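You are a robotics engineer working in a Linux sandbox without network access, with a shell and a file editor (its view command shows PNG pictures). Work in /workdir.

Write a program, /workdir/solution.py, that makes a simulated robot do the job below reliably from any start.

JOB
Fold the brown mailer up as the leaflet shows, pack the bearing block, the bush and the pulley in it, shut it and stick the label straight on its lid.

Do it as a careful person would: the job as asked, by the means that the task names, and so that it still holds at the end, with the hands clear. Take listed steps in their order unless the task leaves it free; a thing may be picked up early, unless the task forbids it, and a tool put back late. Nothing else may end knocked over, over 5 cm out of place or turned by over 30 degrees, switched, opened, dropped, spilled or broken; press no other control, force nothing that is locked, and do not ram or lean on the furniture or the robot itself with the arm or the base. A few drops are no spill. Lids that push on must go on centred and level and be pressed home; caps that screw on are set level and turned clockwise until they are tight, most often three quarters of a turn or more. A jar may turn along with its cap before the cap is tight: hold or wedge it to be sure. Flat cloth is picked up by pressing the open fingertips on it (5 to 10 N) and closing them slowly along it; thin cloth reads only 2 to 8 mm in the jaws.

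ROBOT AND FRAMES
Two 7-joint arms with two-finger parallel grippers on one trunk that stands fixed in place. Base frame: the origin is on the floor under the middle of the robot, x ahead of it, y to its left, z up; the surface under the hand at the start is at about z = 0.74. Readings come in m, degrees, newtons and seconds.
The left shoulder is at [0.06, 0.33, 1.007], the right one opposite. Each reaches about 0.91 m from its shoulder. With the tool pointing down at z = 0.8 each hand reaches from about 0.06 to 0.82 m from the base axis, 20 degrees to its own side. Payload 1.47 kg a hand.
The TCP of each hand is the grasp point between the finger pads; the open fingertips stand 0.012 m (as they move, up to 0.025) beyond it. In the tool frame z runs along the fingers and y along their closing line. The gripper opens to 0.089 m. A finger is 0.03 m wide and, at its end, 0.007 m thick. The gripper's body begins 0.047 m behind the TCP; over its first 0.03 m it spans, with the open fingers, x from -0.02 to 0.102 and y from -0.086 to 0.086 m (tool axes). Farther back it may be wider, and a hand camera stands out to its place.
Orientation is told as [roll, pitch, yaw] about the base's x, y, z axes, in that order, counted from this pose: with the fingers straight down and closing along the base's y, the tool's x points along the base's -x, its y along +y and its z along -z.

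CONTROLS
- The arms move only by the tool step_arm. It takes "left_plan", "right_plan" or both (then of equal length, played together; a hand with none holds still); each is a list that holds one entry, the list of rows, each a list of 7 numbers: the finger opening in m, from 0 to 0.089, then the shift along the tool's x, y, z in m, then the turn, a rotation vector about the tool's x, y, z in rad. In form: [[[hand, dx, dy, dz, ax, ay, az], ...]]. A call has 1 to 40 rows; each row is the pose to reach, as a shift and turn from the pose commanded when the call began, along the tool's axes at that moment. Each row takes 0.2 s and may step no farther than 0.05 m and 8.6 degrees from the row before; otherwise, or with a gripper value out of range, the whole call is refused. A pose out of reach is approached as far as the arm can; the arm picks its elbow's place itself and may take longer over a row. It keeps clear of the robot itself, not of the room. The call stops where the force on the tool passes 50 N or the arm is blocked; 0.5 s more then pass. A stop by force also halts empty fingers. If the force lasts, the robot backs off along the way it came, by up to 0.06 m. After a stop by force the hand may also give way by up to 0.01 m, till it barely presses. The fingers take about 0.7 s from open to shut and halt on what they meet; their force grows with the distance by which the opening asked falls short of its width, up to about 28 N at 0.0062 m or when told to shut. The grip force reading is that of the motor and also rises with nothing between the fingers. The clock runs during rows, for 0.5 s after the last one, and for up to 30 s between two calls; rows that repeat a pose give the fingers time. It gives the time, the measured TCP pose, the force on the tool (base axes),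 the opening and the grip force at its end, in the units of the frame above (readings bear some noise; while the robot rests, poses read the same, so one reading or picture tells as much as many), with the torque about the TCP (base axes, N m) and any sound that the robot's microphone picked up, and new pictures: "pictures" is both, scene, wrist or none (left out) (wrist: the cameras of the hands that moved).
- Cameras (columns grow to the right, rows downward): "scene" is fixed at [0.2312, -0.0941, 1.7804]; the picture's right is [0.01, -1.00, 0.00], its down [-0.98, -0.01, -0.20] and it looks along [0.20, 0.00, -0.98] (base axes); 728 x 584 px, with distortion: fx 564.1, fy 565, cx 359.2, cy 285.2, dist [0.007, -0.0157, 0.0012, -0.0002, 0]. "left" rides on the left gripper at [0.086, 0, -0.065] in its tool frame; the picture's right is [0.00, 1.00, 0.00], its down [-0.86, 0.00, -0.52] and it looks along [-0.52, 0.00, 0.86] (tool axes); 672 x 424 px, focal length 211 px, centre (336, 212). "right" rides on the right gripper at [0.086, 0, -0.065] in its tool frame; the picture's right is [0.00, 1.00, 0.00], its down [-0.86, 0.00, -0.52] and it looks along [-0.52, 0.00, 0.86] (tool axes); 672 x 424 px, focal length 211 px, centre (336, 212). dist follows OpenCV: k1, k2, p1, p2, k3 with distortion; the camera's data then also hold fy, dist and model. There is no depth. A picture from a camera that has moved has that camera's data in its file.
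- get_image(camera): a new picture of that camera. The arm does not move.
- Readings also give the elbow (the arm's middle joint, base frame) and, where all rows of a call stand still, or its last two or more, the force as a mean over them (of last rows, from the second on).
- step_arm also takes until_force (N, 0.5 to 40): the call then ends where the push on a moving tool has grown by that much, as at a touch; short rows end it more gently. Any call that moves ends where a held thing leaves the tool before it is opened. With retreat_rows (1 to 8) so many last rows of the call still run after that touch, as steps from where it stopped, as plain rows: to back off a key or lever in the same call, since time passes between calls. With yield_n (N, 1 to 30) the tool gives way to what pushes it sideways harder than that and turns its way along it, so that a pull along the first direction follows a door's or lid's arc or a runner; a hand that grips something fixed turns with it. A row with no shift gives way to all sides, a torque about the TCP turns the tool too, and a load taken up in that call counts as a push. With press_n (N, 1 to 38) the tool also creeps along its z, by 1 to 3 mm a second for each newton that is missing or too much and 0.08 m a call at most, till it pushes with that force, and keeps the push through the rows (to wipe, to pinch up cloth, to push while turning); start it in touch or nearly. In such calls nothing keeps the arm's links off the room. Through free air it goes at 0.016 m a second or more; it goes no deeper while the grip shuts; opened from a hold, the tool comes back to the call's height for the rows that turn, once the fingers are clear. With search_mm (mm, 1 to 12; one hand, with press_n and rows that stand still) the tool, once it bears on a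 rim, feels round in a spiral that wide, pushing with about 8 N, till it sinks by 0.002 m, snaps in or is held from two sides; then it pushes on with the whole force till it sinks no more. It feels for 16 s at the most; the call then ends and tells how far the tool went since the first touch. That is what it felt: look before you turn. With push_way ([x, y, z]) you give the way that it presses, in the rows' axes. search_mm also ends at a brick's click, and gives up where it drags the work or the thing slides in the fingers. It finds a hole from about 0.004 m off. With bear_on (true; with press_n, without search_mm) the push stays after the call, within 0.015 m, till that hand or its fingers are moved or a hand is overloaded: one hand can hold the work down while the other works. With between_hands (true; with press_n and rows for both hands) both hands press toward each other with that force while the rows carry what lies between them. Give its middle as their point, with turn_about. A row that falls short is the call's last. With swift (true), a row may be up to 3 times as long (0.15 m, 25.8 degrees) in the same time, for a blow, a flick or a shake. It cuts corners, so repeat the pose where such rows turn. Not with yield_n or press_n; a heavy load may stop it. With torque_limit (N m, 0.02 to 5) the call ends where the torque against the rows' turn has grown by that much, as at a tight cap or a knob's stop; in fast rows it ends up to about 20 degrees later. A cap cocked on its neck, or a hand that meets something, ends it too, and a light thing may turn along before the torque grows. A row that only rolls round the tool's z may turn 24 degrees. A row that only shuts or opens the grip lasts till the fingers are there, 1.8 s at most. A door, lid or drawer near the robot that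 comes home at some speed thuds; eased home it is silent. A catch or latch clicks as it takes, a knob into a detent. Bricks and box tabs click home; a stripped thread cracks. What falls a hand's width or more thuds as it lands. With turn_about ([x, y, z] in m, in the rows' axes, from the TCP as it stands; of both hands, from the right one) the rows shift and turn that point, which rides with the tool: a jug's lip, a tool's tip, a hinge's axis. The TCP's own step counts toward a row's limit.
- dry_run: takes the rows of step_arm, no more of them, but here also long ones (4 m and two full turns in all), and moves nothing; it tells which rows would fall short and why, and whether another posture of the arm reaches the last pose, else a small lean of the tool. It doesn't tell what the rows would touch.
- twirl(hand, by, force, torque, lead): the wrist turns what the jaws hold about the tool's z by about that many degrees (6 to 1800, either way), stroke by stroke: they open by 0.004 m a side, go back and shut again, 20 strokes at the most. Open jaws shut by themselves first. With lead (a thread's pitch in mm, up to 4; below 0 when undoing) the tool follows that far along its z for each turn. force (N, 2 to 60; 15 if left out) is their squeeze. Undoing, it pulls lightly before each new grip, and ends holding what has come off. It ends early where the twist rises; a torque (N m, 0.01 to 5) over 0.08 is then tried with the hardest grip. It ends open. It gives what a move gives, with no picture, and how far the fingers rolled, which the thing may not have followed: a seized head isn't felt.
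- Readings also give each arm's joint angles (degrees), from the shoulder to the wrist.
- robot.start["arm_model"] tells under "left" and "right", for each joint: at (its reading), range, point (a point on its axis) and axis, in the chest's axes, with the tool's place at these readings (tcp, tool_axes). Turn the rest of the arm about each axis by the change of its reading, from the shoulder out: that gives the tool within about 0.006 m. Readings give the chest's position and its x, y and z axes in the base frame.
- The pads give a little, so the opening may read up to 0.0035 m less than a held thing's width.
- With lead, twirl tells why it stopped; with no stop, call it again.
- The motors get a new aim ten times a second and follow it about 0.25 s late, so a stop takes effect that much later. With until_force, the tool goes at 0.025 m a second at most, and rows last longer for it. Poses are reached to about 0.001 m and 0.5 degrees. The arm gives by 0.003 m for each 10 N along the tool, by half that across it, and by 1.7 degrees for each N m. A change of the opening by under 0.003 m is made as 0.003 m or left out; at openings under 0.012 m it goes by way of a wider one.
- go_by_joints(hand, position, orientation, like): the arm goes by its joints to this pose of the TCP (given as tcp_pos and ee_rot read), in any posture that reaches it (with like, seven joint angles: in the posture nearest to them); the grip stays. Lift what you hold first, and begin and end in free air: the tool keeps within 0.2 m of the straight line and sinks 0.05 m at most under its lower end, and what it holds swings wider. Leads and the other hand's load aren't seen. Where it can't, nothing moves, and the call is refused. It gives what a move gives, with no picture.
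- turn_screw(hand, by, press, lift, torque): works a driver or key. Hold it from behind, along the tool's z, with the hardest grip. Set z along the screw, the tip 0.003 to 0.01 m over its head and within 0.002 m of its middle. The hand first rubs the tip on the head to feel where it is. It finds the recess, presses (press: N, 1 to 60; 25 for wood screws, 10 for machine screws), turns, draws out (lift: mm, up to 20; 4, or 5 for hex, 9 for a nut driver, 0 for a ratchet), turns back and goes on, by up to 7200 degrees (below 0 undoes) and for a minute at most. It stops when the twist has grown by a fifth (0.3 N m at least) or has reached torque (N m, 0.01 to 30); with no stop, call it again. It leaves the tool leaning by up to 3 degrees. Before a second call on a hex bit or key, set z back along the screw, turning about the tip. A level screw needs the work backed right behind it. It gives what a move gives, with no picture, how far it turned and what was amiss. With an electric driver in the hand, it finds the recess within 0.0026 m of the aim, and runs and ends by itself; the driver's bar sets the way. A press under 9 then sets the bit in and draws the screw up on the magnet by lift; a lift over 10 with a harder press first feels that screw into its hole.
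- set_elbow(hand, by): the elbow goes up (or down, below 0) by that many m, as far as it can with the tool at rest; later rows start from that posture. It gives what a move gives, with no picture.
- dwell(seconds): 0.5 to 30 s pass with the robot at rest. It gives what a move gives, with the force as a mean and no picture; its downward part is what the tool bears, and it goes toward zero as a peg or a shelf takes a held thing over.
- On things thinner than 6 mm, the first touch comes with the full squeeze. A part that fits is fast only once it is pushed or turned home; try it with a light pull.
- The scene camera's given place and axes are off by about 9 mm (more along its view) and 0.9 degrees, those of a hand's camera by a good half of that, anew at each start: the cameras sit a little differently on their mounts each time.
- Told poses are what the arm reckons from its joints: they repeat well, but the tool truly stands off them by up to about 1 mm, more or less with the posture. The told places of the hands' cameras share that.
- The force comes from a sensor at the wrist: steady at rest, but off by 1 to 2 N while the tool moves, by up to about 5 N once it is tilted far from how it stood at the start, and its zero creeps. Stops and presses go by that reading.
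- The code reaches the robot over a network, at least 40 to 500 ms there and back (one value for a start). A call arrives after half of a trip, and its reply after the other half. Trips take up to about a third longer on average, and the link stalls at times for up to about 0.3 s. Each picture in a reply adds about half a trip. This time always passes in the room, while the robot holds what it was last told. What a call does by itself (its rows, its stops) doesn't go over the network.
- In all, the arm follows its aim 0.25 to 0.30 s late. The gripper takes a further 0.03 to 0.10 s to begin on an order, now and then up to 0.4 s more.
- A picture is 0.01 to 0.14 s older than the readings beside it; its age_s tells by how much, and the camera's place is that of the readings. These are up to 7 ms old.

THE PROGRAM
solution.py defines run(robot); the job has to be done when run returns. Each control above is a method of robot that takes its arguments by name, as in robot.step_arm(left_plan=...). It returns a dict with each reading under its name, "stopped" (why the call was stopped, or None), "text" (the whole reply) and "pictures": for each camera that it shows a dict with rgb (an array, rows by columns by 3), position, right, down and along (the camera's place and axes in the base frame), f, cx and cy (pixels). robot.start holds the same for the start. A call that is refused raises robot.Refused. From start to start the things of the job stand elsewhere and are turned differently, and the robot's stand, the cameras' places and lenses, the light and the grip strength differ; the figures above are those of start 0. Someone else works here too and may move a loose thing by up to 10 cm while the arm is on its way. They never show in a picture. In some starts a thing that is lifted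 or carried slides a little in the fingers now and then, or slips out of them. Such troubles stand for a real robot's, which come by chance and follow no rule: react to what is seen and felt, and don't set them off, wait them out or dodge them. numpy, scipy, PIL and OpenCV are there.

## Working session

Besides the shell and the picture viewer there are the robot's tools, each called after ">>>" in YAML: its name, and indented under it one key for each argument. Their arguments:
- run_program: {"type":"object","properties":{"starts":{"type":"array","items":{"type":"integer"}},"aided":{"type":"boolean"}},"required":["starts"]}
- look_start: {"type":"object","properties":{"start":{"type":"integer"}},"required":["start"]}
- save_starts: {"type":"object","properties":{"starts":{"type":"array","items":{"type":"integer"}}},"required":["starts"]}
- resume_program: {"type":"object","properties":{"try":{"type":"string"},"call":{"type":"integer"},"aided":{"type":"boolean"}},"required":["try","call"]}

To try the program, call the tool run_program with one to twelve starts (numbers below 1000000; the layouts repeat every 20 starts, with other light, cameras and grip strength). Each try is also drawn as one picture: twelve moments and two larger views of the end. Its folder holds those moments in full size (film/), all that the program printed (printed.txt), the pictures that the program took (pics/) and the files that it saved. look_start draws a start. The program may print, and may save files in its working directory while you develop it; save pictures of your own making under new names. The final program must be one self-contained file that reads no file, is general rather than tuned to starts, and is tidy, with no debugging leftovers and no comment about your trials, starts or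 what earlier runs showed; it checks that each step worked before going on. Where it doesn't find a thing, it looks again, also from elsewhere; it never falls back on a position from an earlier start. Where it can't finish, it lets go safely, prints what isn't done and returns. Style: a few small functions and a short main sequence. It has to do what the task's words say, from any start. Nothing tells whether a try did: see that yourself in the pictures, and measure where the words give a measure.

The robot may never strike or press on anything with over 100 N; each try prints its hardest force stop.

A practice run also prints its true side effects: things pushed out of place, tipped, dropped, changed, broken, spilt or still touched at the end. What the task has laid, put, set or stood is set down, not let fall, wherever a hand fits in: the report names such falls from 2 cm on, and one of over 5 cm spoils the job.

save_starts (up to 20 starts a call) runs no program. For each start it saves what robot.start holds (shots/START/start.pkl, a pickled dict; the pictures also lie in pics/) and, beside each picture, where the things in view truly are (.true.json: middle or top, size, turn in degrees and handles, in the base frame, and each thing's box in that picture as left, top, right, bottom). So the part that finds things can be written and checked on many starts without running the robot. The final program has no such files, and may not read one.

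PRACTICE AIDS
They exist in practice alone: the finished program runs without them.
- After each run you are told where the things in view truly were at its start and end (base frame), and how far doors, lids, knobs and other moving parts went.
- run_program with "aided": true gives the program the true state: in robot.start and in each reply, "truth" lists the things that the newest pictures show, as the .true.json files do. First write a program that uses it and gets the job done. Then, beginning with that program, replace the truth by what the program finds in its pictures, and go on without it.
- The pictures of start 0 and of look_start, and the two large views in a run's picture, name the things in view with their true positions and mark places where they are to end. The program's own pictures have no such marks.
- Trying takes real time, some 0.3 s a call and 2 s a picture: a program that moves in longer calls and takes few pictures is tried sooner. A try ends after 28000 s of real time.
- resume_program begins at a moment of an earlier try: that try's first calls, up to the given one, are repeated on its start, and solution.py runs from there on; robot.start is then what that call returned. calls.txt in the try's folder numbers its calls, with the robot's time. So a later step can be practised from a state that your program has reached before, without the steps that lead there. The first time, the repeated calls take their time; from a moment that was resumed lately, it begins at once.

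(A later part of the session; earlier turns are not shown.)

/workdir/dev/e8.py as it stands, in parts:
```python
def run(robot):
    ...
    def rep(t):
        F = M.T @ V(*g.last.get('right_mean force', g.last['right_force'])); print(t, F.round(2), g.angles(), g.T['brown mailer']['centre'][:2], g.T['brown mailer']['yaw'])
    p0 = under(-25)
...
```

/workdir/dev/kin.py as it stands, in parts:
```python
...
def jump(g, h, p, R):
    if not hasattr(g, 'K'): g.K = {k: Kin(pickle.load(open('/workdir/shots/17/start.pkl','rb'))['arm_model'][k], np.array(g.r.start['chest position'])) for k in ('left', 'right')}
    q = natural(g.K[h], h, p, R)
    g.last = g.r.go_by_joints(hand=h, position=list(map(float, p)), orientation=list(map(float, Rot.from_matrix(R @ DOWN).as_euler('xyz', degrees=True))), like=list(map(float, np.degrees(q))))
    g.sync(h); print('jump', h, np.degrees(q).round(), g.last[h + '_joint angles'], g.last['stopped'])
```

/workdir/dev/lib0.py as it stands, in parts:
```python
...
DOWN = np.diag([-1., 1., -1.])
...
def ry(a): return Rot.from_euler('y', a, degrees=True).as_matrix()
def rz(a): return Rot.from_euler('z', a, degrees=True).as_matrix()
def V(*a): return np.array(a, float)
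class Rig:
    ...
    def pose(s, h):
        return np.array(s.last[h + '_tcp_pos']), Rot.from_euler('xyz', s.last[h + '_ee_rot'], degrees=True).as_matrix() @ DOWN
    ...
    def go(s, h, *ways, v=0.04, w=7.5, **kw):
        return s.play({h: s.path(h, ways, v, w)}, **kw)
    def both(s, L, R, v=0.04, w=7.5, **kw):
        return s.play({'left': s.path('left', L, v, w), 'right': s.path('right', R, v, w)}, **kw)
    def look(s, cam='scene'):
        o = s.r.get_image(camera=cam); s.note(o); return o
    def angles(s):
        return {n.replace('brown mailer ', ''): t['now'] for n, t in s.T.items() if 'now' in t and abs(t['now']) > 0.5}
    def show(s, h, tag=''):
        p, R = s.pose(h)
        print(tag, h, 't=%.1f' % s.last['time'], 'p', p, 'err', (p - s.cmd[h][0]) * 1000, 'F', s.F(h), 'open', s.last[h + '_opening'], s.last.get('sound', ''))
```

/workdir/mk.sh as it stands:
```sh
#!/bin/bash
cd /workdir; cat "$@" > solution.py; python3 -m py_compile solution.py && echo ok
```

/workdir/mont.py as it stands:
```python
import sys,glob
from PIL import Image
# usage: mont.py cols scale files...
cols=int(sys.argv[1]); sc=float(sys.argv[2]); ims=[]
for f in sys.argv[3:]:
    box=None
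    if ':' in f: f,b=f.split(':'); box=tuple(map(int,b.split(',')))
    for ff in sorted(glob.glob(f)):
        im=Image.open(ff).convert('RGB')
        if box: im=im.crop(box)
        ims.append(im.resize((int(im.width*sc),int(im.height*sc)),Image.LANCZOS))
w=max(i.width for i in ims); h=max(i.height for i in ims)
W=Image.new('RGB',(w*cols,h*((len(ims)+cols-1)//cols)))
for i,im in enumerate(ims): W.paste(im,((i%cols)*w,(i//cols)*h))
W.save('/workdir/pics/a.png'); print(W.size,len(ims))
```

>>> resume_program:
  try: "015_start17"
  call: 11
  aided: true

```text
start 17: the program crashed; ended at 34 s after 3 calls; force stops 0; side effects: none; picture: runs/020_start17/film.png
truly, at the start (base frame, m): brown mailer middle [0.473, 0.022, 0.741], turned -86.0 degrees; bearing block middle [0.496, 0.302, 0.748], turned 92.0 degrees; brown mailer inside top [0.477, 0.022, 0.743], turned -86.0 degrees; bush middle [0.608, 0.188, 0.748], turned 167.0 degrees; pulley middle [0.346, 0.29, 0.748], turned -176.0 degrees; label middle [0.515, -0.321, 0.815], turned -123.0 degrees; brown mailer left inner wall middle [0.457, 0.22, 0.741], turned to 0.0 degrees (shut 90.0, open 0.0); brown mailer right outer wall middle [0.483, -0.108, 0.741], turned to -0.0 degrees (shut 90.0, open 0.0); brown mailer left wall top middle [0.46, 0.186, 0.741], turned to 0.0 degrees (shut 90.0, open 0.0); brown mailer right wall top middle [0.486, -0.142, 0.741], turned to 0.0 degrees (shut 90.0, open 0.0); brown mailer right back ear middle [0.566, -0.09, 0.741], turned to 0.0 degrees (shut 90.0, open 0.0); brown mailer left front ear middle [0.38, 0.134, 0.741], turned to -0.0 degrees (shut 90.0, open 0.0); brown mailer left outer wall middle [0.463, 0.152, 0.741], turned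 to -0.0 degrees (shut 90.0, open 0.0); brown mailer right inner wall middle [0.489, -0.177, 0.741], turned to 0.0 degrees (shut 90.0, open 0.0); brown mailer right front ear middle [0.398, -0.103, 0.741], turned to -0.0 degrees (shut 90.0, open 0.0); brown mailer back wall middle [0.558, 0.029, 0.741], turned to -0.0 degrees (shut 90.0, open 0.0)
truly, at the end (base frame, m): brown mailer middle [0.337, 0.009, 0.742], turned -90.0 degrees; bearing block middle [0.496, 0.302, 0.748], turned 92.0 degrees; brown mailer inside top [0.341, 0.009, 0.743], turned -90.0 degrees; bush middle [0.608, 0.188, 0.748], turned 167.0 degrees; pulley middle [0.346, 0.29, 0.748], turned -176.0 degrees; label middle [0.515, -0.321, 0.815], turned -123.0 degrees; brown mailer back wall middle [0.423, 0.009, 0.742], turned to 0.0 degrees (shut 90.0, open 0.0); brown mailer front wall middle [0.252, 0.009, 0.741], turned to -0.0 degrees (shut 90.0, open 0.0); brown mailer right front ear middle [0.253, -0.11, 0.742], turned to 0.0 degrees (shut 90.0, open 0.0); brown mailer right back ear middle [0.421, -0.11, 0.742], turned to 0.0 degrees (shut 90.0, open 0.0); brown mailer lid middle [0.506, 0.009, 0.742], turned to -0.0 degrees (shut 90.0, open 0.0); brown mailer right outer wall middle [0.337, -0.121, 0.742], turned to 0.0 degrees (shut 90.0, open 0.0); brown mailer left back ear middle [0.421, 0.128, 0.742], turned to 0.0 degrees (shut 90.0, open 0.0); brown mailer right lid wing middle [0.506, -0.101, 0.742], turned to 0.0 degrees (shut 90.0, open 0.0); brown mailer left front ear middle [0.253, 0.128, 0.742], turned to 0.0 degrees (shut 90.0, open 0.0); brown mailer left outer wall middle [0.337, 0.139, 0.742], turned to -0.0 degrees (shut 90.0, open 0.0)
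truly, parts that move: brown mailer left inner wall turns from 90 (shut) to 0 (open) degrees: 0 at the start, 0 to 0 on the way, 0 at the end; brown mailer right outer wall turns from 90 (shut) to 0 (open) degrees: -0 at the start, -0 to -0 on the way, 0 at the end; brown mailer left wall top turns from 90 (shut) to 0 (open) degrees: 0 at the start, 0 to 0 on the way, 0 at the end; brown mailer right wall top turns from 90 (shut) to 0 (open) degrees: 0 at the start, -0.1 to 0 on the way, -0.1 at the end; brown mailer right back ear turns from 90 (shut) to 0 (open) degrees: 0 at the start, 0 to 0 on the way, 0 at the end; brown mailer left front ear turns from 90 (shut) to 0 (open) degrees: -0 at the start, -0 to -0 on the way, 0 at the end; brown mailer left outer wall turns from 90 (shut) to 0 (open) degrees: -0 at the start, -0 to -0 on the way, -0 at the end; brown mailer right inner wall turns from 90 (shut) to 0 (open) degrees: 0 at the start, 0 to 0.1 on the way, 0.1 at the end
  off {'left': (array([-0.0005, -0.0006, -0.0002]), [27.4, 34.9, 11.3, 102.2, 13.5, 69.6, 30.6]), 'right': (array([-0.015 ,  0.    ,  0.0009]), [-23.5, -35.1, 116.7, 159.3, 23.8, 7.9, 163.3])} ["right hand out of reach, approached as far as the arm can: row 4 (row 4: the arm would meet the robot's body; short by 0.016 m and 0.0 degrees)", "left joints allow a turn about the tool's z of: [250.0, -160.0]", "right joints allow a turn about the tool's z of: [0.0, 0.0]"]
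Traceback (most recent call last):
  File "solution.py", line 137, in run
    g.both([HP(90)], [(p0[0] + V(-0.025, 0, 0.1), p0[1], 0)]); g.both([HP(12)], [(p0[0] + V(-0.025, 0, 0), p0[1], 0), p0])
                                                               ~~~~~~^^^^^^^^^^^^^^^^^^^^^^^^^^^^^^^^^^^^^^^^^^^^^^^^^^^^^
  File "solution.py", line 64, in both
    return s.play({'left': s.path('left', L, v, w), 'right': s.path('right', R, v, w)}, **kw)
           ~~~~~~^^^^^^^^^^^^^^^^^^^^^^^^^^^^^^^^^^^^^^^^^^^^^^^^^^^^^^^^^^^^^^^^^^^^^^^^^^^^
  File "solution.py", line 47, in play
    if 'out of reach' in s.last['text'] or 'would meet' in s.last['text']: raise RuntimeError('fell short')
                                                                           ^^^^^^^^^^^^^^^^^^^^^^^^^^^^^^^^
RuntimeError: fell short
```

```bash
cd /workdir; cat > dev/e9.py <<'EOF'
def run(robot):
    g = Rig(robot)
    H = (None, None)
    c = V(0.4728, 0.0218, 0.74); M = rz(-85.6); W = lambda x, y, z: c + M @ V(x, y, z) / 1000
    YL = M @ ry(-30) @ DOWN
    HP = lambda z: (W(-30, -82, z) - YL @ V(0.014, 0, 0.0235), YL, 0.0)
    R = M @ ry(10) @ rz(90) @ DOWN
    OP = 0.03
    PAD = V(0, -OP / 2, 0.0245)
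    at = lambda x, z: (W(x, -80, z) - R @ PAD, R, OP)
    def arc(a):
        ca, sa = np.cos(np.radians(a)), np.sin(np.radians(a))
        if a <= 100:
            ov = np.interp(a, (20, 90), (5, 10))
            return at(95 + 50 * ca + 1.5 * sa - ov * 0.17, 1.5 + 50 * sa - 1.5 * ca - ov)
        return at(95 + 40 * ca + 1.5 * sa + 0, 1.5 + 40 * sa - 1.5 * ca + 1.2 * (a > 150))
    def rep(t):
        F = M.T @ V(*g.last.get('right_mean force', g.last['right_force'])); print(t, (M.T @ (g.pose('right')[0] + R @ PAD - c) * 1000).round(1), F.round(2), g.angles(), g.T['brown mailer']['centre'][:2], g.T['brown mailer']['yaw'])
    jump(g, 'right', at(160, 100)[0], R)
    g.both([HP(90), HP(12)], [at(152, 60), at(152, 8)])
    g.go('left', HP(-8), v=0.002, until_force=2)
    g.go('left', H, H, H, H, press_n=25, bear_on=True, push_way=list(map(float, YL.T @ V(0, 0, -1)))); g.show('left', 'card')
    g.go('right', at(152, -5), v=0.002, until_force=2, pictures='wrist'); rep('table')
    g.go('right', (g.cmd['right'][0] + M @ V(-0.015, 0, 0), R), v=0.002, until_force=3, pictures='wrist'); rep('edge')
    way = list(map(float, R.T @ M @ V(-1, 0, 0)))
    g.go('right', H, H, H, press_n=7, push_way=way, pictures='wrist'); rep('press')
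    for i in range(5):
        g.go('right', (g.cmd['right'][0] + V(0, 0, 0.004), R), H, v=0.001, press_n=7, push_way=way, pictures='wrist'); rep('up')
    a0 = 25
    for a in (45, 20, 90, 30, 110, 40, 130, 50, 150, 60, 150, 60, 172, 150, 130, 110, 90, 60):
        g.go('right', *[arc(b) for b in np.linspace(a0, a, 2 + abs(a - a0) // 8)[1:]], H, H, H, pictures='wrist'); a0 = a; rep('a=%d' % a)
    robot.dwell(seconds=30); g.look('right'); print(g.angles())
EOF
./mk.sh dev/lib0.py dev/kin.py dev/e9.py
```

```text
ok
```

>>> resume_program:
  try: "007_start17"
  call: 3
  aided: true

```text
start 17: the program ran to its end; ended at 124 s after 32 calls; force stops 0; side effects: ship box front is still touched; picture: runs/021_start17/film.png
truly, at the start (base frame, m): brown mailer middle [0.473, 0.022, 0.741], turned -86.0 degrees; bearing block middle [0.496, 0.302, 0.748], turned 92.0 degrees; brown mailer inside top [0.477, 0.022, 0.743], turned -86.0 degrees; bush middle [0.608, 0.188, 0.748], turned 167.0 degrees; pulley middle [0.346, 0.29, 0.748], turned -176.0 degrees; label middle [0.515, -0.321, 0.815], turned -123.0 degrees; brown mailer left inner wall middle [0.457, 0.22, 0.741], turned to 0.0 degrees (shut 90.0, open 0.0); brown mailer right outer wall middle [0.483, -0.108, 0.741], turned to -0.0 degrees (shut 90.0, open 0.0); brown mailer left wall top middle [0.46, 0.186, 0.741], turned to 0.0 degrees (shut 90.0, open 0.0); brown mailer right wall top middle [0.486, -0.142, 0.741], turned to 0.0 degrees (shut 90.0, open 0.0); brown mailer right back ear middle [0.566, -0.09, 0.741], turned to 0.0 degrees (shut 90.0, open 0.0); brown mailer left front ear middle [0.38, 0.134, 0.741], turned to -0.0 degrees (shut 90.0, open 0.0);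 brown mailer left outer wall middle [0.463, 0.152, 0.741], turned to -0.0 degrees (shut 90.0, open 0.0); brown mailer right inner wall middle [0.489, -0.177, 0.741], turned to 0.0 degrees (shut 90.0, open 0.0); brown mailer right front ear middle [0.398, -0.103, 0.741], turned to -0.0 degrees (shut 90.0, open 0.0); brown mailer back wall middle [0.558, 0.029, 0.741], turned to -0.0 degrees (shut 90.0, open 0.0)
truly, at the end (base frame, m): brown mailer middle [0.474, 0.021, 0.742], turned -86.0 degrees; bearing block middle [0.496, 0.302, 0.748], turned 92.0 degrees; brown mailer inside top [0.478, 0.021, 0.743], turned -86.0 degrees; bush middle [0.608, 0.188, 0.748], turned 167.0 degrees; pulley middle [0.346, 0.29, 0.748], turned -176.0 degrees; label middle [0.515, -0.321, 0.815], turned -123.0 degrees; brown mailer front wall middle [0.389, 0.014, 0.741], turned to 0.0 degrees (shut 90.0, open 0.0); brown mailer right front ear middle [0.4, -0.104, 0.741], turned to 0.0 degrees (shut 90.0, open 0.0); brown mailer left front ear middle [0.381, 0.133, 0.742], turned to 0.1 degrees (shut 90.0, open 0.0); brown mailer right outer wall middle [0.485, -0.109, 0.742], turned to 0.0 degrees (shut 90.0, open 0.0); brown mailer right wall top middle [0.487, -0.143, 0.742], turned to -0.0 degrees (shut 90.0, open 0.0); brown mailer left outer wall middle [0.464, 0.151, 0.742], turned to 0.0 degrees (shut 90.0, open 0.0); brown mailer right inner wall middle [0.49, -0.178, 0.742], turned to -0.0 degrees (shut 90.0, open 0.0); brown mailer left wall top middle [0.462, 0.185, 0.742], turned to -0.0 degrees (shut 90.0, open 0.0); brown mailer back wall middle [0.56, 0.028, 0.742], turned to -0.1 degrees (shut 90.0, open 0.0); brown mailer right back ear middle [0.567, -0.091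, 0.742], turned to -0.0 degrees (shut 90.0, open 0.0)
truly, parts that move: brown mailer left inner wall turns from 90 (shut) to 0 (open) degrees: 0 at the start, 0 to 0 on the way, 0 at the end; brown mailer right outer wall turns from 90 (shut) to 0 (open) degrees: -0 at the start, -0 to -0 on the way, 0 at the end; brown mailer left wall top turns from 90 (shut) to 0 (open) degrees: 0 at the start, 0 to 0 on the way, -0 at the end; brown mailer right wall top turns from 90 (shut) to 0 (open) degrees: 0 at the start, 0 to 0 on the way, -0 at the end; brown mailer right back ear turns from 90 (shut) to 0 (open) degrees: 0 at the start, 0 to 0 on the way, -0 at the end; brown mailer left front ear turns from 90 (shut) to 0 (open) degrees: -0 at the start, -0 to 0.1 on the way, 0.1 at the end; brown mailer left outer wall turns from 90 (shut) to 0 (open) degrees: -0 at the start, -0 to -0 on the way, 0 at the end; brown mailer right inner wall turns from 90 (shut) to 0 (open) degrees: 0 at the start, 0 to 0 on the way, -0 at the end
0, 0.0]"]
press [141.8 -79.4   3.5] [ 2.02 -0.16  3.23] {} [0.474, 0.021] -85.0
  off {'right': (array([-0.002 ,  0.0077, -0.002 ]), [25.4, 9.1, 5.9, 145.3, 21.7, 22.4, -173.2])} ["right joints allow a turn about the tool's z of: [360.0, 0.0]"]
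up [134.  -80.8   5.5] [-0.08  0.21 -0.5 ] {} [0.474, 0.021] -85.0
  off {'right': (array([-0.0009,  0.0148,  0.    ]), [26.4, 9.5, 6.5, 143.8, 21.0, 23.4, -170.7])} ["right joints allow a turn about the tool's z of: [360.0, -10.0]"]
up [119.2 -80.6   9.5] [ 0.02  0.2  -0.2 ] {} [0.474, 0.021] -85.0
  off {'right': (array([-0.0012,  0.0151,  0.    ]), [28.3, 9.7, 6.5, 142.6, 18.2, 23.8, -166.3])} ["right joints allow a turn about the tool's z of: [360.0, -10.0]"]
up [104.  -80.6  13.5] [ 0.   0.  -0.2] {} [0.474, 0.021] -86.0
  off {'right': (array([-0.0009,  0.0144, -0.0006]), [29.2, 10.3, 7.1, 140.9, 17.7, 24.9, -164.2])} ["right joints allow a turn about the tool's z of: [360.0, -10.0]"]
up [ 89.6 -80.4  16.9] [ 0.19 -0.12 -0.1 ] {} [0.474, 0.021] -86.0
  off {'right': (array([-0.0011,  0.014 ,  0.0004]), [30.3, 10.7, 7.4, 139.5, 16.6, 25.6, -161.6])} ["right joints allow a turn about the tool's z of: [360.0, -20.0]"]
up [ 75.5 -80.4  21.3] [ 0.2  -0.02 -0.2 ] {} [0.474, 0.021] -86.0
a=45 [130.1 -80.   28.6] [-0.09  0.08 -0.33] {} [0.474, 0.021] -86.0
a=20 [141.  -80.6  11.6] [ 0.   -0.07 -0.15] {} [0.474, 0.021] -86.0
a=90 [ 94.7 -80.3  41.1] [-0.09 -0.06 -0.22] {} [0.474, 0.021] -86.0
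a=30 [137.7 -80.5  18.4] [-0.24  0.12 -0.06] {} [0.474, 0.021] -86.0
a=110 [ 82.9 -79.9  38.7] [ 0.    0.14 -0.21] {} [0.474, 0.021] -86.0
a=40 [133.1 -80.4  25.7] [-0.18  0.03 -0.17] {} [0.474, 0.021] -86.0
a=130 [ 71.  -80.   32.9] [-0.17  0.06 -0.28] {} [0.474, 0.021] -86.0
a=50 [127.3 -80.2  31.4] [-0.4   0.02 -0.18] {} [0.474, 0.021] -86.0
a=150 [ 61.3 -79.9  22.4] [-0.16 -0.11 -0.15] {} [0.474, 0.021] -86.0
a=60 [119.6 -80.4  35.9] [-0.15  0.01 -0.19] {} [0.474, 0.021] -86.0
a=150 [ 60.5 -80.2  22. ] [-0.12  0.1  -0.37] {} [0.474, 0.021] -86.0
a=60 [119.6 -80.5  35.2] [-0.05  0.08 -0.16] {} [0.474, 0.021] -86.0
a=172 [ 55.  -79.7   9.3] [-0.09 -0.05 -0.13] {} [0.474, 0.021] -86.0
a=150 [ 60.7 -79.9  22.5] [-0.18  0.09 -0.41] {} [0.474, 0.021] -86.0
a=130 [ 69.7 -80.3  32.7] [-0.04 -0.12 -0.32] {} [0.474, 0.021] -86.0
a=110 [ 82.6 -79.6  38.8] [-0.21 -0.02 -0.59] {} [0.474, 0.021] -86.0
a=90 [ 94.7 -80.5  41. ] [-0.21  0.09 -0.26] {} [0.474, 0.021] -86.0
a=60 [119.9 -80.   35.7] [-0.14 -0.01 -0.39] {} [0.474, 0.021] -86.0
{}
```

```bash
cd /workdir; head -12 runs/021_start17/printed.txt | cut -c1-250; ls runs/021_start17/pics | head -8; python3 mont.py 2 1 'runs/021_start17/pics/00[0-9]_right.png'
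```

```text
jump right [  29.   -7.   -3.  144.   14.   40. -169.] [33.4, -7.5, -7.4, 144.3, 13.0, 40.1, -168.4] None
card left t=25.4 p [0.3898 0.0449 0.7707] err [0. 0. 0.] F [-6.4  4.5 26.2] open 0.0 
table [151.7 -80.8   1.4] [-0.08  0.31  0.1 ] {} [0.474, 0.021] -85.0
edge [149.6 -80.4   1.4] [ 0.01  0.1  -0.1 ] {} [0.474, 0.021] -85.0
  off {'right': (array([0.0004, 0.0078, 0.0021]), [25.1, 9.2, 5.2, 145.5, 21.1, 22.4, -173.1])} ["right joints allow a turn about the tool's z of: [360.0, 0.0]"]
press [141.8 -79.4   3.5] [ 2.02 -0.16  3.23] {} [0.474, 0.021] -85.0
  off {'right': (array([-0.002 ,  0.0077, -0.002 ]), [25.4, 9.1, 5.9, 145.3, 21.7, 22.4, -173.2])} ["right joints allow a turn about the tool's z of: [360.0, 0.0]"]
up [134.  -80.8   5.5] [-0.08  0.21 -0.5 ] {} [0.474, 0.021] -85.0
  off {'right': (array([-0.0009,  0.0148,  0.    ]), [26.4, 9.5, 6.5, 143.8, 21.0, 23.4, -170.7])} ["right joints allow a turn about the tool's z of: [360.0, -10.0]"]
up [119.2 -80.6   9.5] [ 0.02  0.2  -0.2 ] {} [0.474, 0.021] -85.0
  off {'right': (array([-0.0012,  0.0151,  0.    ]), [28.3, 9.7, 6.5, 142.6, 18.2, 23.8, -166.3])} ["right joints allow a turn about the tool's z of: [360.0, -10.0]"]
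up [104.  -80.6  13.5] [ 0.   0.  -0.2] {} [0.474, 0.021] -86.0
012_right.json
012_right.png
013_right.json
013_right.png
014_right.json
014_right.png
015_right.json
015_right.pngTraceback (most recent call last):
  File "/workdir/mont.py", line 12, in <module>
    w=max(i.width for i in ims); h=max(i.height for i in ims)
ValueError: max() iterable argument is empty
```

View /workdir/pics/a.png

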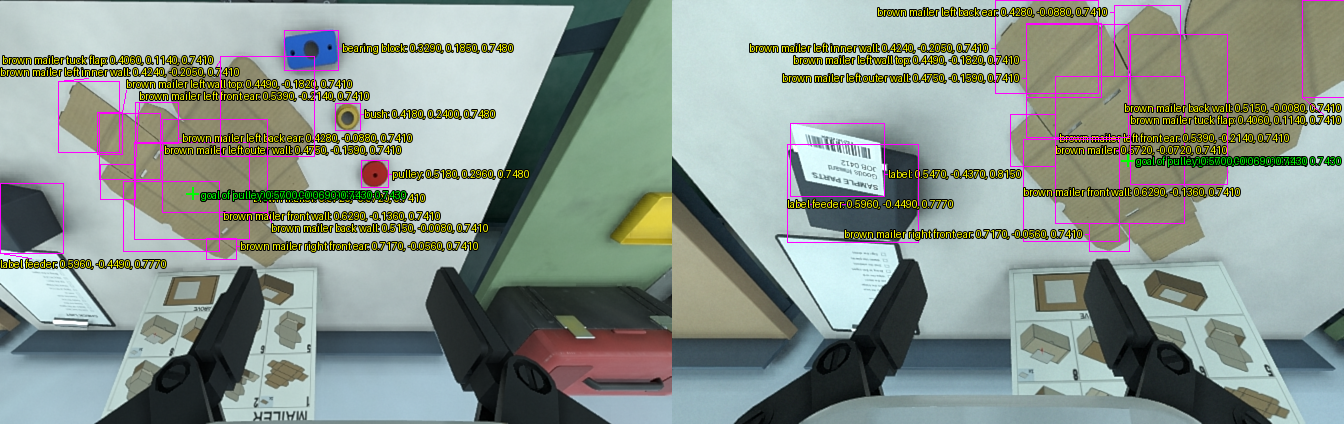

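```bash
cd /workdir; python3 mont.py 2 2.2 'runs/021_start17/pics/01[2-5]_right.png:186,170,486,400'
```

```text
(1320, 1012) 4
```

View /workdir/pics/a.png

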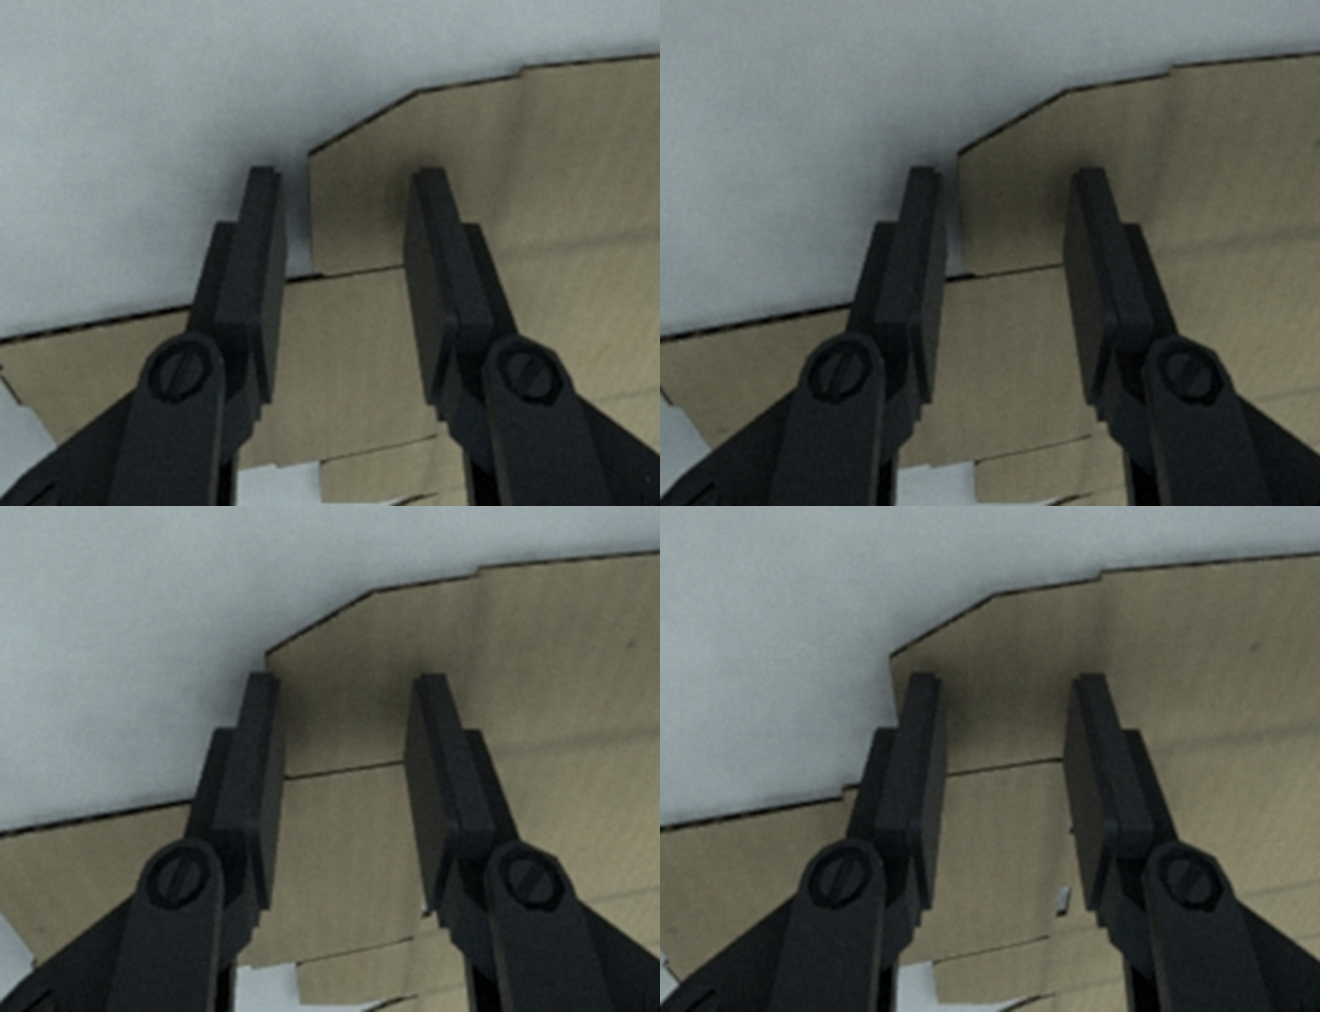

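```bash
cd /workdir; cat > dev/e9.py <<'EOF'
def run(robot):
    g = Rig(robot)
    H = (None, None)
    c = V(0.4728, 0.0218, 0.74); M = rz(-85.6); W = lambda x, y, z: c + M @ V(x, y, z) / 1000
    YL = M @ ry(-30) @ DOWN
    HP = lambda z: (W(-30, -82, z) - YL @ V(0.014, 0, 0.0235), YL, 0.0)
    RT = lambda t: M @ ry(t) @ rz(90) @ DOWN
    R = RT(0)
    PAD = V(0, 0.007, 0.0245)
    at = lambda x, z, t=0: (W(x, -80, z) - RT(t) @ PAD, RT(t), 0)
    def arc(a):
        ca, sa = np.cos(np.radians(a)), np.sin(np.radians(a))
        if a <= 90:
            return at(95 + 50 * ca + 1.5 * sa + 6, 1.5 + 50 * sa - 1.5 * ca - 15) if a > 25 else at(95 + 50 * ca + 8, 2)
        return at(95 + 38 * ca + 1.5 * sa + np.interp(a, (90, 125), (6, 0)), 1.5 + 38 * sa - 1.5 * ca)
    def rep(t):
        p, R = g.pose('right')
        F = M.T @ V(*g.last.get('right_mean force', g.last['right_force'])); print(t, (M.T @ (p + R @ PAD - c) * 1000).round(1), F.round(2), g.angles(), g.T['brown mailer']['centre'][:2])
    jump(g, 'right', at(160, 100)[0], R)
    g.both([HP(90), HP(12)], [at(152, 60), at(152, 8)])
    g.go('left', HP(-8), v=0.002, until_force=2)
    g.go('left', H, H, H, H, press_n=25, bear_on=True, push_way=list(map(float, YL.T @ V(0, 0, -1)))); g.show('left', 'card')
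    g.go('right', at(152, -0.5), H, H, v=0.004, pictures='wrist'); rep('table')
    for x in (147, 146, 145, 144, 143, 142):
        g.go('right', at(x, -0.5), H, H, v=0.004, pictures='wrist'); rep('edge')
        F = M.T @ V(*g.last['right_mean force'])
        if F[0] > 5: break
    def lift(a): return at(x - 50 + 50 * np.cos(np.radians(a)), -0.5 + 50 * np.sin(np.radians(a)) - a / 45 * 3)
    g.go('right', *[lift(a) for a in (5, 10, 15)], H, H, pictures='wrist'); rep('up')
    g.go('right', *[lift(a) for a in (20, 25, 30, 35, 40, 45)], H, H, pictures='wrist'); rep('up')
    g.go('right', at(165, 32), H, H, pictures='wrist'); rep('free')
    g.go('right', at(165, 2), arc(20))
    a0 = 20
    for a in (45, 20, 90, 30, 110, 40, 130, 50, 150, 60, 150, 60, 172, 150, 130, 110, 90, 60):
        g.go('right', *[arc(b) for b in np.linspace(a0, a, 2 + abs(a - a0) // 8)[1:]], H, H, H, pictures='wrist'); a0 = a; rep('a=%d' % a)
    robot.dwell(seconds=30); g.look('right'); print(g.angles())
EOF
./mk.sh dev/lib0.py dev/kin.py dev/e9.py
```

```text
ok
```

>>> resume_program:
  try: "007_start17"
  call: 3
  aided: true

```text
start 17: the program ran to its end; ended at 125 s after 34 calls; force stops 0; side effects: ship box front is still touched; picture: runs/022_start17/film.png
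truly, at the start (base frame, m): brown mailer middle [0.473, 0.022, 0.741], turned -86.0 degrees; bearing block middle [0.496, 0.302, 0.748], turned 92.0 degrees; brown mailer inside top [0.477, 0.022, 0.743], turned -86.0 degrees; bush middle [0.608, 0.188, 0.748], turned 167.0 degrees; pulley middle [0.346, 0.29, 0.748], turned -176.0 degrees; label middle [0.515, -0.321, 0.815], turned -123.0 degrees; brown mailer left inner wall middle [0.457, 0.22, 0.741], turned to 0.0 degrees (shut 90.0, open 0.0); brown mailer right outer wall middle [0.483, -0.108, 0.741], turned to -0.0 degrees (shut 90.0, open 0.0); brown mailer left wall top middle [0.46, 0.186, 0.741], turned to 0.0 degrees (shut 90.0, open 0.0); brown mailer right wall top middle [0.486, -0.142, 0.741], turned to 0.0 degrees (shut 90.0, open 0.0); brown mailer right back ear middle [0.566, -0.09, 0.741], turned to 0.0 degrees (shut 90.0, open 0.0); brown mailer left front ear middle [0.38, 0.134, 0.741], turned to -0.0 degrees (shut 90.0, open 0.0); brown mailer left outer wall middle [0.463, 0.152, 0.741], turned to -0.0 degrees (shut 90.0, open 0.0); brown mailer right inner wall middle [0.489, -0.177, 0.741], turned to 0.0 degrees (shut 90.0, open 0.0); brown mailer right front ear middle [0.398, -0.103, 0.741], turned to -0.0 degrees (shut 90.0, open 0.0); brown mailer back wall middle [0.558, 0.029, 0.741], turned to -0.0 degrees (shut 90.0, open 0.0)
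truly, at the end (base frame, m): brown mailer middle [0.474, 0.021, 0.742], turned -86.0 degrees; bearing block middle [0.496, 0.302, 0.748], turned 92.0 degrees; brown mailer inside top [0.478, 0.021, 0.743], turned -86.0 degrees; bush middle [0.608, 0.188, 0.748], turned 167.0 degrees; pulley middle [0.346, 0.29, 0.748], turned -176.0 degrees; label middle [0.515, -0.321, 0.815], turned -123.0 degrees; brown mailer front wall middle [0.389, 0.014, 0.741], turned to 0.0 degrees (shut 90.0, open 0.0); brown mailer right front ear middle [0.399, -0.104, 0.743], turned to 4.8 degrees (shut 90.0, open 0.0); brown mailer left front ear middle [0.381, 0.133, 0.742], turned to 0.1 degrees (shut 90.0, open 0.0); brown mailer right outer wall middle [0.484, -0.108, 0.742], turned to 0.0 degrees (shut 90.0, open 0.0); brown mailer right wall top middle [0.487, -0.143, 0.742], turned to -0.0 degrees (shut 90.0, open 0.0); brown mailer right inner wall middle [0.49, -0.177, 0.742], turned to -0.0 degrees (shut 90.0, open 0.0); brown mailer left outer wall middle [0.464, 0.151, 0.742], turned to 0.0 degrees (shut 90.0, open 0.0); brown mailer left wall top middle [0.461, 0.185, 0.742], turned to -0.0 degrees (shut 90.0, open 0.0); brown mailer back wall middle [0.559, 0.028, 0.742], turned to -0.1 degrees (shut 90.0, open 0.0); brown mailer right back ear middle [0.567, -0.091, 0.742], turned to 0.0 degrees (shut 90.0, open 0.0)
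truly, parts that move: brown mailer left inner wall turns from 90 (shut) to 0 (open) degrees: 0 at the start, 0 to 0 on the way, 0 at the end; brown mailer right outer wall turns from 90 (shut) to 0 (open) degrees: -0 at the start, -0 to -0 on the way, 0 at the end; brown mailer left wall top turns from 90 (shut) to 0 (open) degrees: 0 at the start, 0 to 0 on the way, -0 at the end; brown mailer right wall top turns from 90 (shut) to 0 (open) degrees: 0 at the start, 0 to 0 on the way, -0 at the end; brown mailer right back ear turns from 90 (shut) to 0 (open) degrees: 0 at the start, 0 to 0 on the way, 0 at the end; brown mailer left front ear turns from 90 (shut) to 0 (open) degrees: -0 at the start, -0 to 0.1 on the way, 0.1 at the end; brown mailer left outer wall turns from 90 (shut) to 0 (open) degrees: -0 at the start, -0 to -0 on the way, 0 at the end; brown mailer right inner wall turns from 90 (shut) to 0 (open) degrees: 0 at the start, 0 to 0 on the way, -0 at the end
jump right [  27.   -6.    0.  142.    0.   44. -157.] [33.4, -6.3, -6.0, 142.3, -1.0, 44.1, -156.2] None
card left t=25.1 p [0.3902 0.0451 0.7707] err [0. 0. 0.] F [-6.6  4.7 26.8] open 0.0 
table [151.8 -80.2   0. ] [0.01 0.02 0.07] {} [0.473, 0.022]
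edge [146.1 -80.    0.4] [0.29 0.09 0.09] {} [0.474, 0.022]
edge [145.1 -80.2   0. ] [0.48 0.17 0.35] {} [0.474, 0.022]
edge [144.7 -80.2   0. ] [1.97 0.2  0.16] {} [0.474, 0.022]
edge [144.6 -80.2   0.1] [ 3.24 -0.05 -0.02] {} [0.474, 0.022]
edge [144.5 -80.    0.1] [5.24 0.81 0.09] {} [0.474, 0.022]
up [143.  -80.2  11.5] [ 5.29 -0.09  0.25] {'right front ear': 12.9} [0.474, 0.022]
up [127.9 -80.5  31.8] [-0.03  0.06 -0.17] {'right front ear': 4.7} [0.474, 0.022]
free [164.3 -80.5  31.9] [ 0.27 -0.27 -0.02] {'right front ear': 4.7} [0.474, 0.022]
a=45 [137.  -80.1  21.3] [ 0.13 -0.08 -0.54] {'right front ear': 4.7} [0.474, 0.021]
a=20 [148.9 -80.2   1.8] [-0.01  0.   -0.17] {'right front ear': 4.7} [0.474, 0.021]
a=90 [102.  -80.5  37.1] [-0.01 -0.01 -0.15] {'right front ear': 4.7} [0.474, 0.021]
a=30 [144.7 -80.4  10.3] [-0.13  0.07 -0.04] {'right front ear': 4.7} [0.474, 0.021]
a=110 [ 85.5 -80.8  38.3] [-0.03  0.16 -0.18] {'right front ear': 4.7} [0.474, 0.021]
a=40 [139.7 -80.5  17.9] [ 0.04 -0.   -0.07] {'right front ear': 4.7} [0.474, 0.021]
a=130 [ 71.7 -80.1  32.5] [ 0.05  0.11 -0.21] {'right front ear': 4.7} [0.474, 0.021]
a=50 [134.4 -80.4  24.4] [-0.09  0.08 -0.1 ] {'right front ear': 4.7} [0.474, 0.021]
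a=150 [ 62.2 -80.3  22.2] [ 0.22 -0.01 -0.12] {'right front ear': 4.8} [0.474, 0.021]
a=60 [126.8 -80.2  29.4] [-0.27  0.14 -0.17] {'right front ear': 4.8} [0.474, 0.021]
a=150 [ 62.3 -80.4  22.6] [ 0.08 -0.18 -0.05] {'right front ear': 4.8} [0.474, 0.021]
a=60 [127.3 -80.5  29.2] [-0.13 -0.06 -0.34] {'right front ear': 4.8} [0.474, 0.021]
a=172 [ 56.9 -79.7   9. ] [ 0.05 -0.02 -0.4 ] {'right front ear': 4.8} [0.474, 0.021]
a=150 [ 62.6 -80.1  22.8] [ 0.07  0.02 -0.25] {'right front ear': 4.8} [0.474, 0.021]
a=130 [ 71.  -79.9  32.4] [ 0.01 -0.03 -0.38] {'right front ear': 4.8} [0.474, 0.021]
a=110 [ 85.7 -80.3  37.9] [-0.09 -0.02 -0.32] {'right front ear': 4.8} [0.474, 0.021]
a=90 [102.2 -80.6  36.6] [ 0.04 -0.1  -0.18] {'right front ear': 4.8} [0.474, 0.021]
a=60 [127.1 -80.4  29.5] [ 0.   -0.09 -0.28] {'right front ear': 4.8} [0.474, 0.021]
{'right front ear': 4.8}
```

```bash
cd /workdir; cat runs/022_start17/printed.txt | cut -c1-200 | head -14
```

```text
jump right [  27.   -6.    0.  142.    0.   44. -157.] [33.4, -6.3, -6.0, 142.3, -1.0, 44.1, -156.2] None
card left t=25.1 p [0.3902 0.0451 0.7707] err [0. 0. 0.] F [-6.6  4.7 26.8] open 0.0 
table [151.8 -80.2   0. ] [0.01 0.02 0.07] {} [0.473, 0.022]
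edge [146.1 -80.    0.4] [0.29 0.09 0.09] {} [0.474, 0.022]
edge [145.1 -80.2   0. ] [0.48 0.17 0.35] {} [0.474, 0.022]
edge [144.7 -80.2   0. ] [1.97 0.2  0.16] {} [0.474, 0.022]
edge [144.6 -80.2   0.1] [ 3.24 -0.05 -0.02] {} [0.474, 0.022]
edge [144.5 -80.    0.1] [5.24 0.81 0.09] {} [0.474, 0.022]
up [143.  -80.2  11.5] [ 5.29 -0.09  0.25] {'right front ear': 12.9} [0.474, 0.022]
up [127.9 -80.5  31.8] [-0.03  0.06 -0.17] {'right front ear': 4.7} [0.474, 0.022]
free [164.3 -80.5  31.9] [ 0.27 -0.27 -0.02] {'right front ear': 4.7} [0.474, 0.022]
a=45 [137.  -80.1  21.3] [ 0.13 -0.08 -0.54] {'right front ear': 4.7} [0.474, 0.021]
a=20 [148.9 -80.2   1.8] [-0.01  0.   -0.17] {'right front ear': 4.7} [0.474, 0.021]
a=90 [102.  -80.5  37.1] [-0.01 -0.01 -0.15] {'right front ear': 4.7} [0.474, 0.021]
```

```bash
cd /workdir; python3 - <<'EOF'
s=open('dev/e9.py').read()
s=s.replace("""    g.go('right', at(165, 2), arc(20))
""","""    g.go('right', at(165, 2), at(152, 0), at(x, 0), H, H, v=0.01, pictures='wrist'); rep('again')
    def lift(a): return at(x - 50 + 50 * np.cos(np.radians(a)) + min(2, a / 15), 50 * np.sin(np.radians(a)) - 4 - a / 45 * 2)
    g.go('right', *[lift(a) for a in (10, 15, 20, 25)], H, H, pictures='wrist'); rep('up')
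    g.go('right', *[lift(a) for a in (30, 35, 40, 45)], H, H, pictures='wrist'); rep('up')
    g.go('right', at(165, 32), H, H, pictures='wrist'); rep('free')
    g.go('right', at(165, 2), arc(20))
""")
open('dev/e9.py','w').write(s)
EOF
./mk.sh dev/lib0.py dev/kin.py dev/e9.py
```

```text
ok
```

>>> resume_program:
  try: "007_start17"
  call: 3
  aided: true

```text
start 17: the program ran to its end; ended at 133 s after 38 calls; force stops 0; side effects: ship box front is still touched; picture: runs/023_start17/film.png
truly, at the start (base frame, m): brown mailer middle [0.473, 0.022, 0.741], turned -86.0 degrees; bearing block middle [0.496, 0.302, 0.748], turned 92.0 degrees; brown mailer inside top [0.477, 0.022, 0.743], turned -86.0 degrees; bush middle [0.608, 0.188, 0.748], turned 167.0 degrees; pulley middle [0.346, 0.29, 0.748], turned -176.0 degrees; label middle [0.515, -0.321, 0.815], turned -123.0 degrees; brown mailer left inner wall middle [0.457, 0.22, 0.741], turned to 0.0 degrees (shut 90.0, open 0.0); brown mailer right outer wall middle [0.483, -0.108, 0.741], turned to -0.0 degrees (shut 90.0, open 0.0); brown mailer left wall top middle [0.46, 0.186, 0.741], turned to 0.0 degrees (shut 90.0, open 0.0); brown mailer right wall top middle [0.486, -0.142, 0.741], turned to 0.0 degrees (shut 90.0, open 0.0); brown mailer right back ear middle [0.566, -0.09, 0.741], turned to 0.0 degrees (shut 90.0, open 0.0); brown mailer left front ear middle [0.38, 0.134, 0.741], turned to -0.0 degrees (shut 90.0, open 0.0); brown mailer left outer wall middle [0.463, 0.152, 0.741], turned to -0.0 degrees (shut 90.0, open 0.0); brown mailer right inner wall middle [0.489, -0.177, 0.741], turned to 0.0 degrees (shut 90.0, open 0.0); brown mailer right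 front ear middle [0.398, -0.103, 0.741], turned to -0.0 degrees (shut 90.0, open 0.0); brown mailer back wall middle [0.558, 0.029, 0.741], turned to -0.0 degrees (shut 90.0, open 0.0)
truly, at the end (base frame, m): brown mailer middle [0.474, 0.021, 0.742], turned -86.0 degrees; bearing block middle [0.496, 0.302, 0.748], turned 92.0 degrees; brown mailer inside top [0.478, 0.021, 0.743], turned -86.0 degrees; bush middle [0.608, 0.188, 0.748], turned 167.0 degrees; pulley middle [0.346, 0.29, 0.748], turned -176.0 degrees; label middle [0.515, -0.321, 0.815], turned -123.0 degrees; brown mailer front wall middle [0.389, 0.014, 0.741], turned to 0.0 degrees (shut 90.0, open 0.0); brown mailer right front ear middle [0.4, -0.104, 0.741], turned to 0.0 degrees (shut 90.0, open 0.0); brown mailer left front ear middle [0.381, 0.133, 0.742], turned to 0.1 degrees (shut 90.0, open 0.0); brown mailer right outer wall middle [0.484, -0.109, 0.742], turned to 0.0 degrees (shut 90.0, open 0.0); brown mailer right wall top middle [0.487, -0.143, 0.742], turned to -0.0 degrees (shut 90.0, open 0.0); brown mailer right inner wall middle [0.49, -0.178, 0.742], turned to -0.0 degrees (shut 90.0, open 0.0); brown mailer left outer wall middle [0.464, 0.151, 0.742], turned to 0.0 degrees (shut 90.0, open 0.0); brown mailer left wall top middle [0.461, 0.185, 0.742], turned to -0.0 degrees (shut 90.0, open 0.0); brown mailer back wall middle [0.56, 0.028, 0.742], turned to -0.1 degrees (shut 90.0, open 0.0); brown mailer right back ear middle [0.567, -0.091, 0.742], turned to -0.0 degrees (shut 90.0, open 0.0)
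truly, parts that move: brown mailer left inner wall turns from 90 (shut) to 0 (open) degrees: 0 at the start, 0 to 0 on the way, 0 at the end; brown mailer right outer wall turns from 90 (shut) to 0 (open) degrees: -0 at the start, -0 to -0 on the way, 0 at the end; brown mailer left wall top turns from 90 (shut) to 0 (open) degrees: 0 at the start, 0 to 0 on the way, -0 at the end; brown mailer right wall top turns from 90 (shut) to 0 (open) degrees: 0 at the start, 0 to 0 on the way, -0 at the end; brown mailer right back ear turns from 90 (shut) to 0 (open) degrees: 0 at the start, 0 to 0 on the way, -0 at the end; brown mailer left front ear turns from 90 (shut) to 0 (open) degrees: -0 at the start, -0 to 0.1 on the way, 0.1 at the end; brown mailer left outer wall turns from 90 (shut) to 0 (open) degrees: -0 at the start, -0 to -0 on the way, 0 at the end; brown mailer right inner wall turns from 90 (shut) to 0 (open) degrees: 0 at the start, 0 to 0 on the way, -0 at the end
jump right [  27.   -6.    0.  142.    0.   44. -157.] [33.4, -6.3, -6.0, 142.3, -1.0, 44.1, -156.2] None
card left t=25.1 p [0.3896 0.0451 0.7709] err [0. 0. 0.] F [-5.5  4.6 24.5] open 0.0 
table [151.6 -80.2   0. ] [-0.04  0.05  0.11] {} [0.474, 0.021]
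edge [146.3 -80.1   0. ] [0.22 0.07 0.52] {} [0.474, 0.021]
edge [145.3 -80.   -0.2] [0.31 0.12 0.46] {} [0.474, 0.021]
edge [145.  -80.1  -0.2] [1.94 0.13 0.06] {} [0.474, 0.021]
edge [144.8 -80.1   0.1] [ 3.65  1.31 -0.13] {} [0.474, 0.021]
edge [144.7 -79.9  -0.1] [5.19 0.79 0.09] {} [0.474, 0.021]
up [143.1 -80.   11.3] [5.77 0.08 0.31] {'right front ear': 13.1} [0.474, 0.021]
up [128.  -80.5  32.5] [ 0.11  0.01 -0.24] {} [0.474, 0.021]
free [164.7 -80.3  32.2] [ 0.32 -0.15 -0.04] {} [0.474, 0.021]
again [142.2 -79.4   2.4] [ 2.58 -0.52  3.98] {} [0.474, 0.021]
up [139.8 -80.   16.6] [-0.   -0.15 -0.27] {} [0.474, 0.021]
up [129.8 -80.3  29.2] [ 0.06  0.13 -0.24] {} [0.474, 0.021]
free [164.3 -80.4  32.3] [ 0.32 -0.06 -0.15] {} [0.474, 0.021]
a=45 [136.7 -80.5  20.9] [ 0.08  0.01 -0.14] {} [0.474, 0.021]
a=20 [149.7 -80.6   2. ] [-0.04 -0.06 -0.21] {} [0.474, 0.021]
a=90 [102.4 -80.6  36.5] [ 0.33 -0.06 -0.28] {} [0.474, 0.021]
a=30 [144.3 -80.7  10.8] [-0.1  -0.1  -0.21] {} [0.474, 0.021]
a=110 [ 85.7 -80.3  38.2] [ 0.1   0.06 -0.22] {} [0.474, 0.021]
a=40 [139.9 -79.9  17.6] [-0.11  0.08 -0.16] {} [0.474, 0.021]
a=130 [ 71.4 -79.9  32.4] [ 0.32 -0.18 -0.18] {} [0.474, 0.021]
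a=50 [134.  -80.2  24. ] [-0.21  0.15 -0.05] {} [0.474, 0.021]
a=150 [ 62.1 -80.2  22.2] [ 0.12  0.04 -0.04] {} [0.474, 0.021]
a=60 [126.6 -80.5  29.5] [-0.14 -0.04 -0.29] {} [0.474, 0.021]
a=150 [ 62.3 -80.1  22.8] [ 0.   -0.1  -0.16] {} [0.474, 0.021]
a=60 [127.1 -80.3  29.6] [ 0.02 -0.04 -0.29] {} [0.474, 0.021]
a=172 [ 57.4 -80.3   8.8] [ 0.14 -0.14 -0.28] {} [0.474, 0.021]
a=150 [ 62.7 -80.1  22.8] [ 0.12 -0.18 -0.48] {} [0.474, 0.021]
a=130 [ 71.3 -80.2  32.8] [-0.39 -0.05 -0.33] {} [0.474, 0.021]
a=110 [ 85.7 -80.   38.4] [-0.05  0.14 -0.26] {} [0.474, 0.021]
a=90 [102.1 -80.5  37. ] [-0.16 -0.17 -0.32] {} [0.474, 0.021]
a=60 [127.2 -80.4  29.9] [-0.15  0.   -0.24] {} [0.474, 0.021]
{}
```

```bash
cd /workdir; cat > dev/e9.py <<'EOF'
def run(robot):
    g = Rig(robot)
    H = (None, None)
    c = V(0.4728, 0.0218, 0.74); M = rz(-85.6); W = lambda x, y, z: c + M @ V(x, y, z) / 1000
    YL = M @ ry(-30) @ DOWN
    HP = lambda z: (W(-30, -82, z) - YL @ V(0.014, 0, 0.0235), YL, 0.0)
    RT = lambda t: M @ ry(t) @ rz(90) @ DOWN
    R = RT(0)
    PAD = V(0, 0.007, 0.0245)
    at = lambda x, z, t=0: (W(x, -80, z) - RT(t) @ PAD, RT(t), 0)
    def arc(a):
        ca, sa = np.cos(np.radians(a)), np.sin(np.radians(a))
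        if a <= 90:
            return at(95 + 50 * ca + 1.5 * sa + 6, 1.5 + 50 * sa - 1.5 * ca - 15) if a > 25 else at(95 + 50 * ca + 8, 2)
        return at(95 + 38 * ca + 1.5 * sa + np.interp(a, (90, 125), (6, 0)), 1.5 + 38 * sa - 1.5 * ca)
    def rep(t):
        p, R = g.pose('right')
        F = M.T @ V(*g.last.get('right_mean force', g.last['right_force'])); print(t, (M.T @ (p + R @ PAD - c) * 1000).round(1), F.round(2), g.angles())
    jump(g, 'right', at(160, 100)[0], R)
    g.both([HP(90), HP(12)], [at(152, 60), at(152, 8)])
    g.go('left', HP(-8), v=0.002, until_force=2)
    g.go('left', H, H, H, H, press_n=32, bear_on=True, push_way=list(map(float, YL.T @ V(0, 0, -1)))); g.show('left', 'card')
    g.go('right', at(152, -1), H, H, v=0.004, pictures='wrist'); rep('table')
    for x in np.arange(146, 136, -1.):
        g.go('right', at(x, -1), H, H, v=0.004, pictures='wrist'); rep('edge %d' % x)
        F = M.T @ V(*g.last['right_mean force'])
        if F[0] > 9: break
    def lift(a): return at(95 + (x - 95) * np.cos(np.radians(a)), -1 + (x - 95) * np.sin(np.radians(a)), a)
    for a in (10, 20, 30, 45):
        g.go('right', lift(a), H, H, v=0.005, pictures='wrist'); rep('up')
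    g.go('right', at(165, 42), H, H, pictures='wrist'); rep('free')
    if g.angles().get('right front ear', 0) < 10: return
    g.go('right', at(165, 2), arc(20))
    a0 = 20
    for a in (45, 20, 90, 30, 110, 40, 130, 50, 150, 60, 150, 60, 172, 150, 130, 110, 90, 60):
        g.go('right', *[arc(b) for b in np.linspace(a0, a, 2 + abs(a - a0) // 8)[1:]], H, H, H, pictures='wrist'); a0 = a; rep('a=%d' % a)
    robot.dwell(seconds=30); g.look('right'); print(g.angles())
EOF
./mk.sh dev/lib0.py dev/kin.py dev/e9.py
```

```text
ok
```

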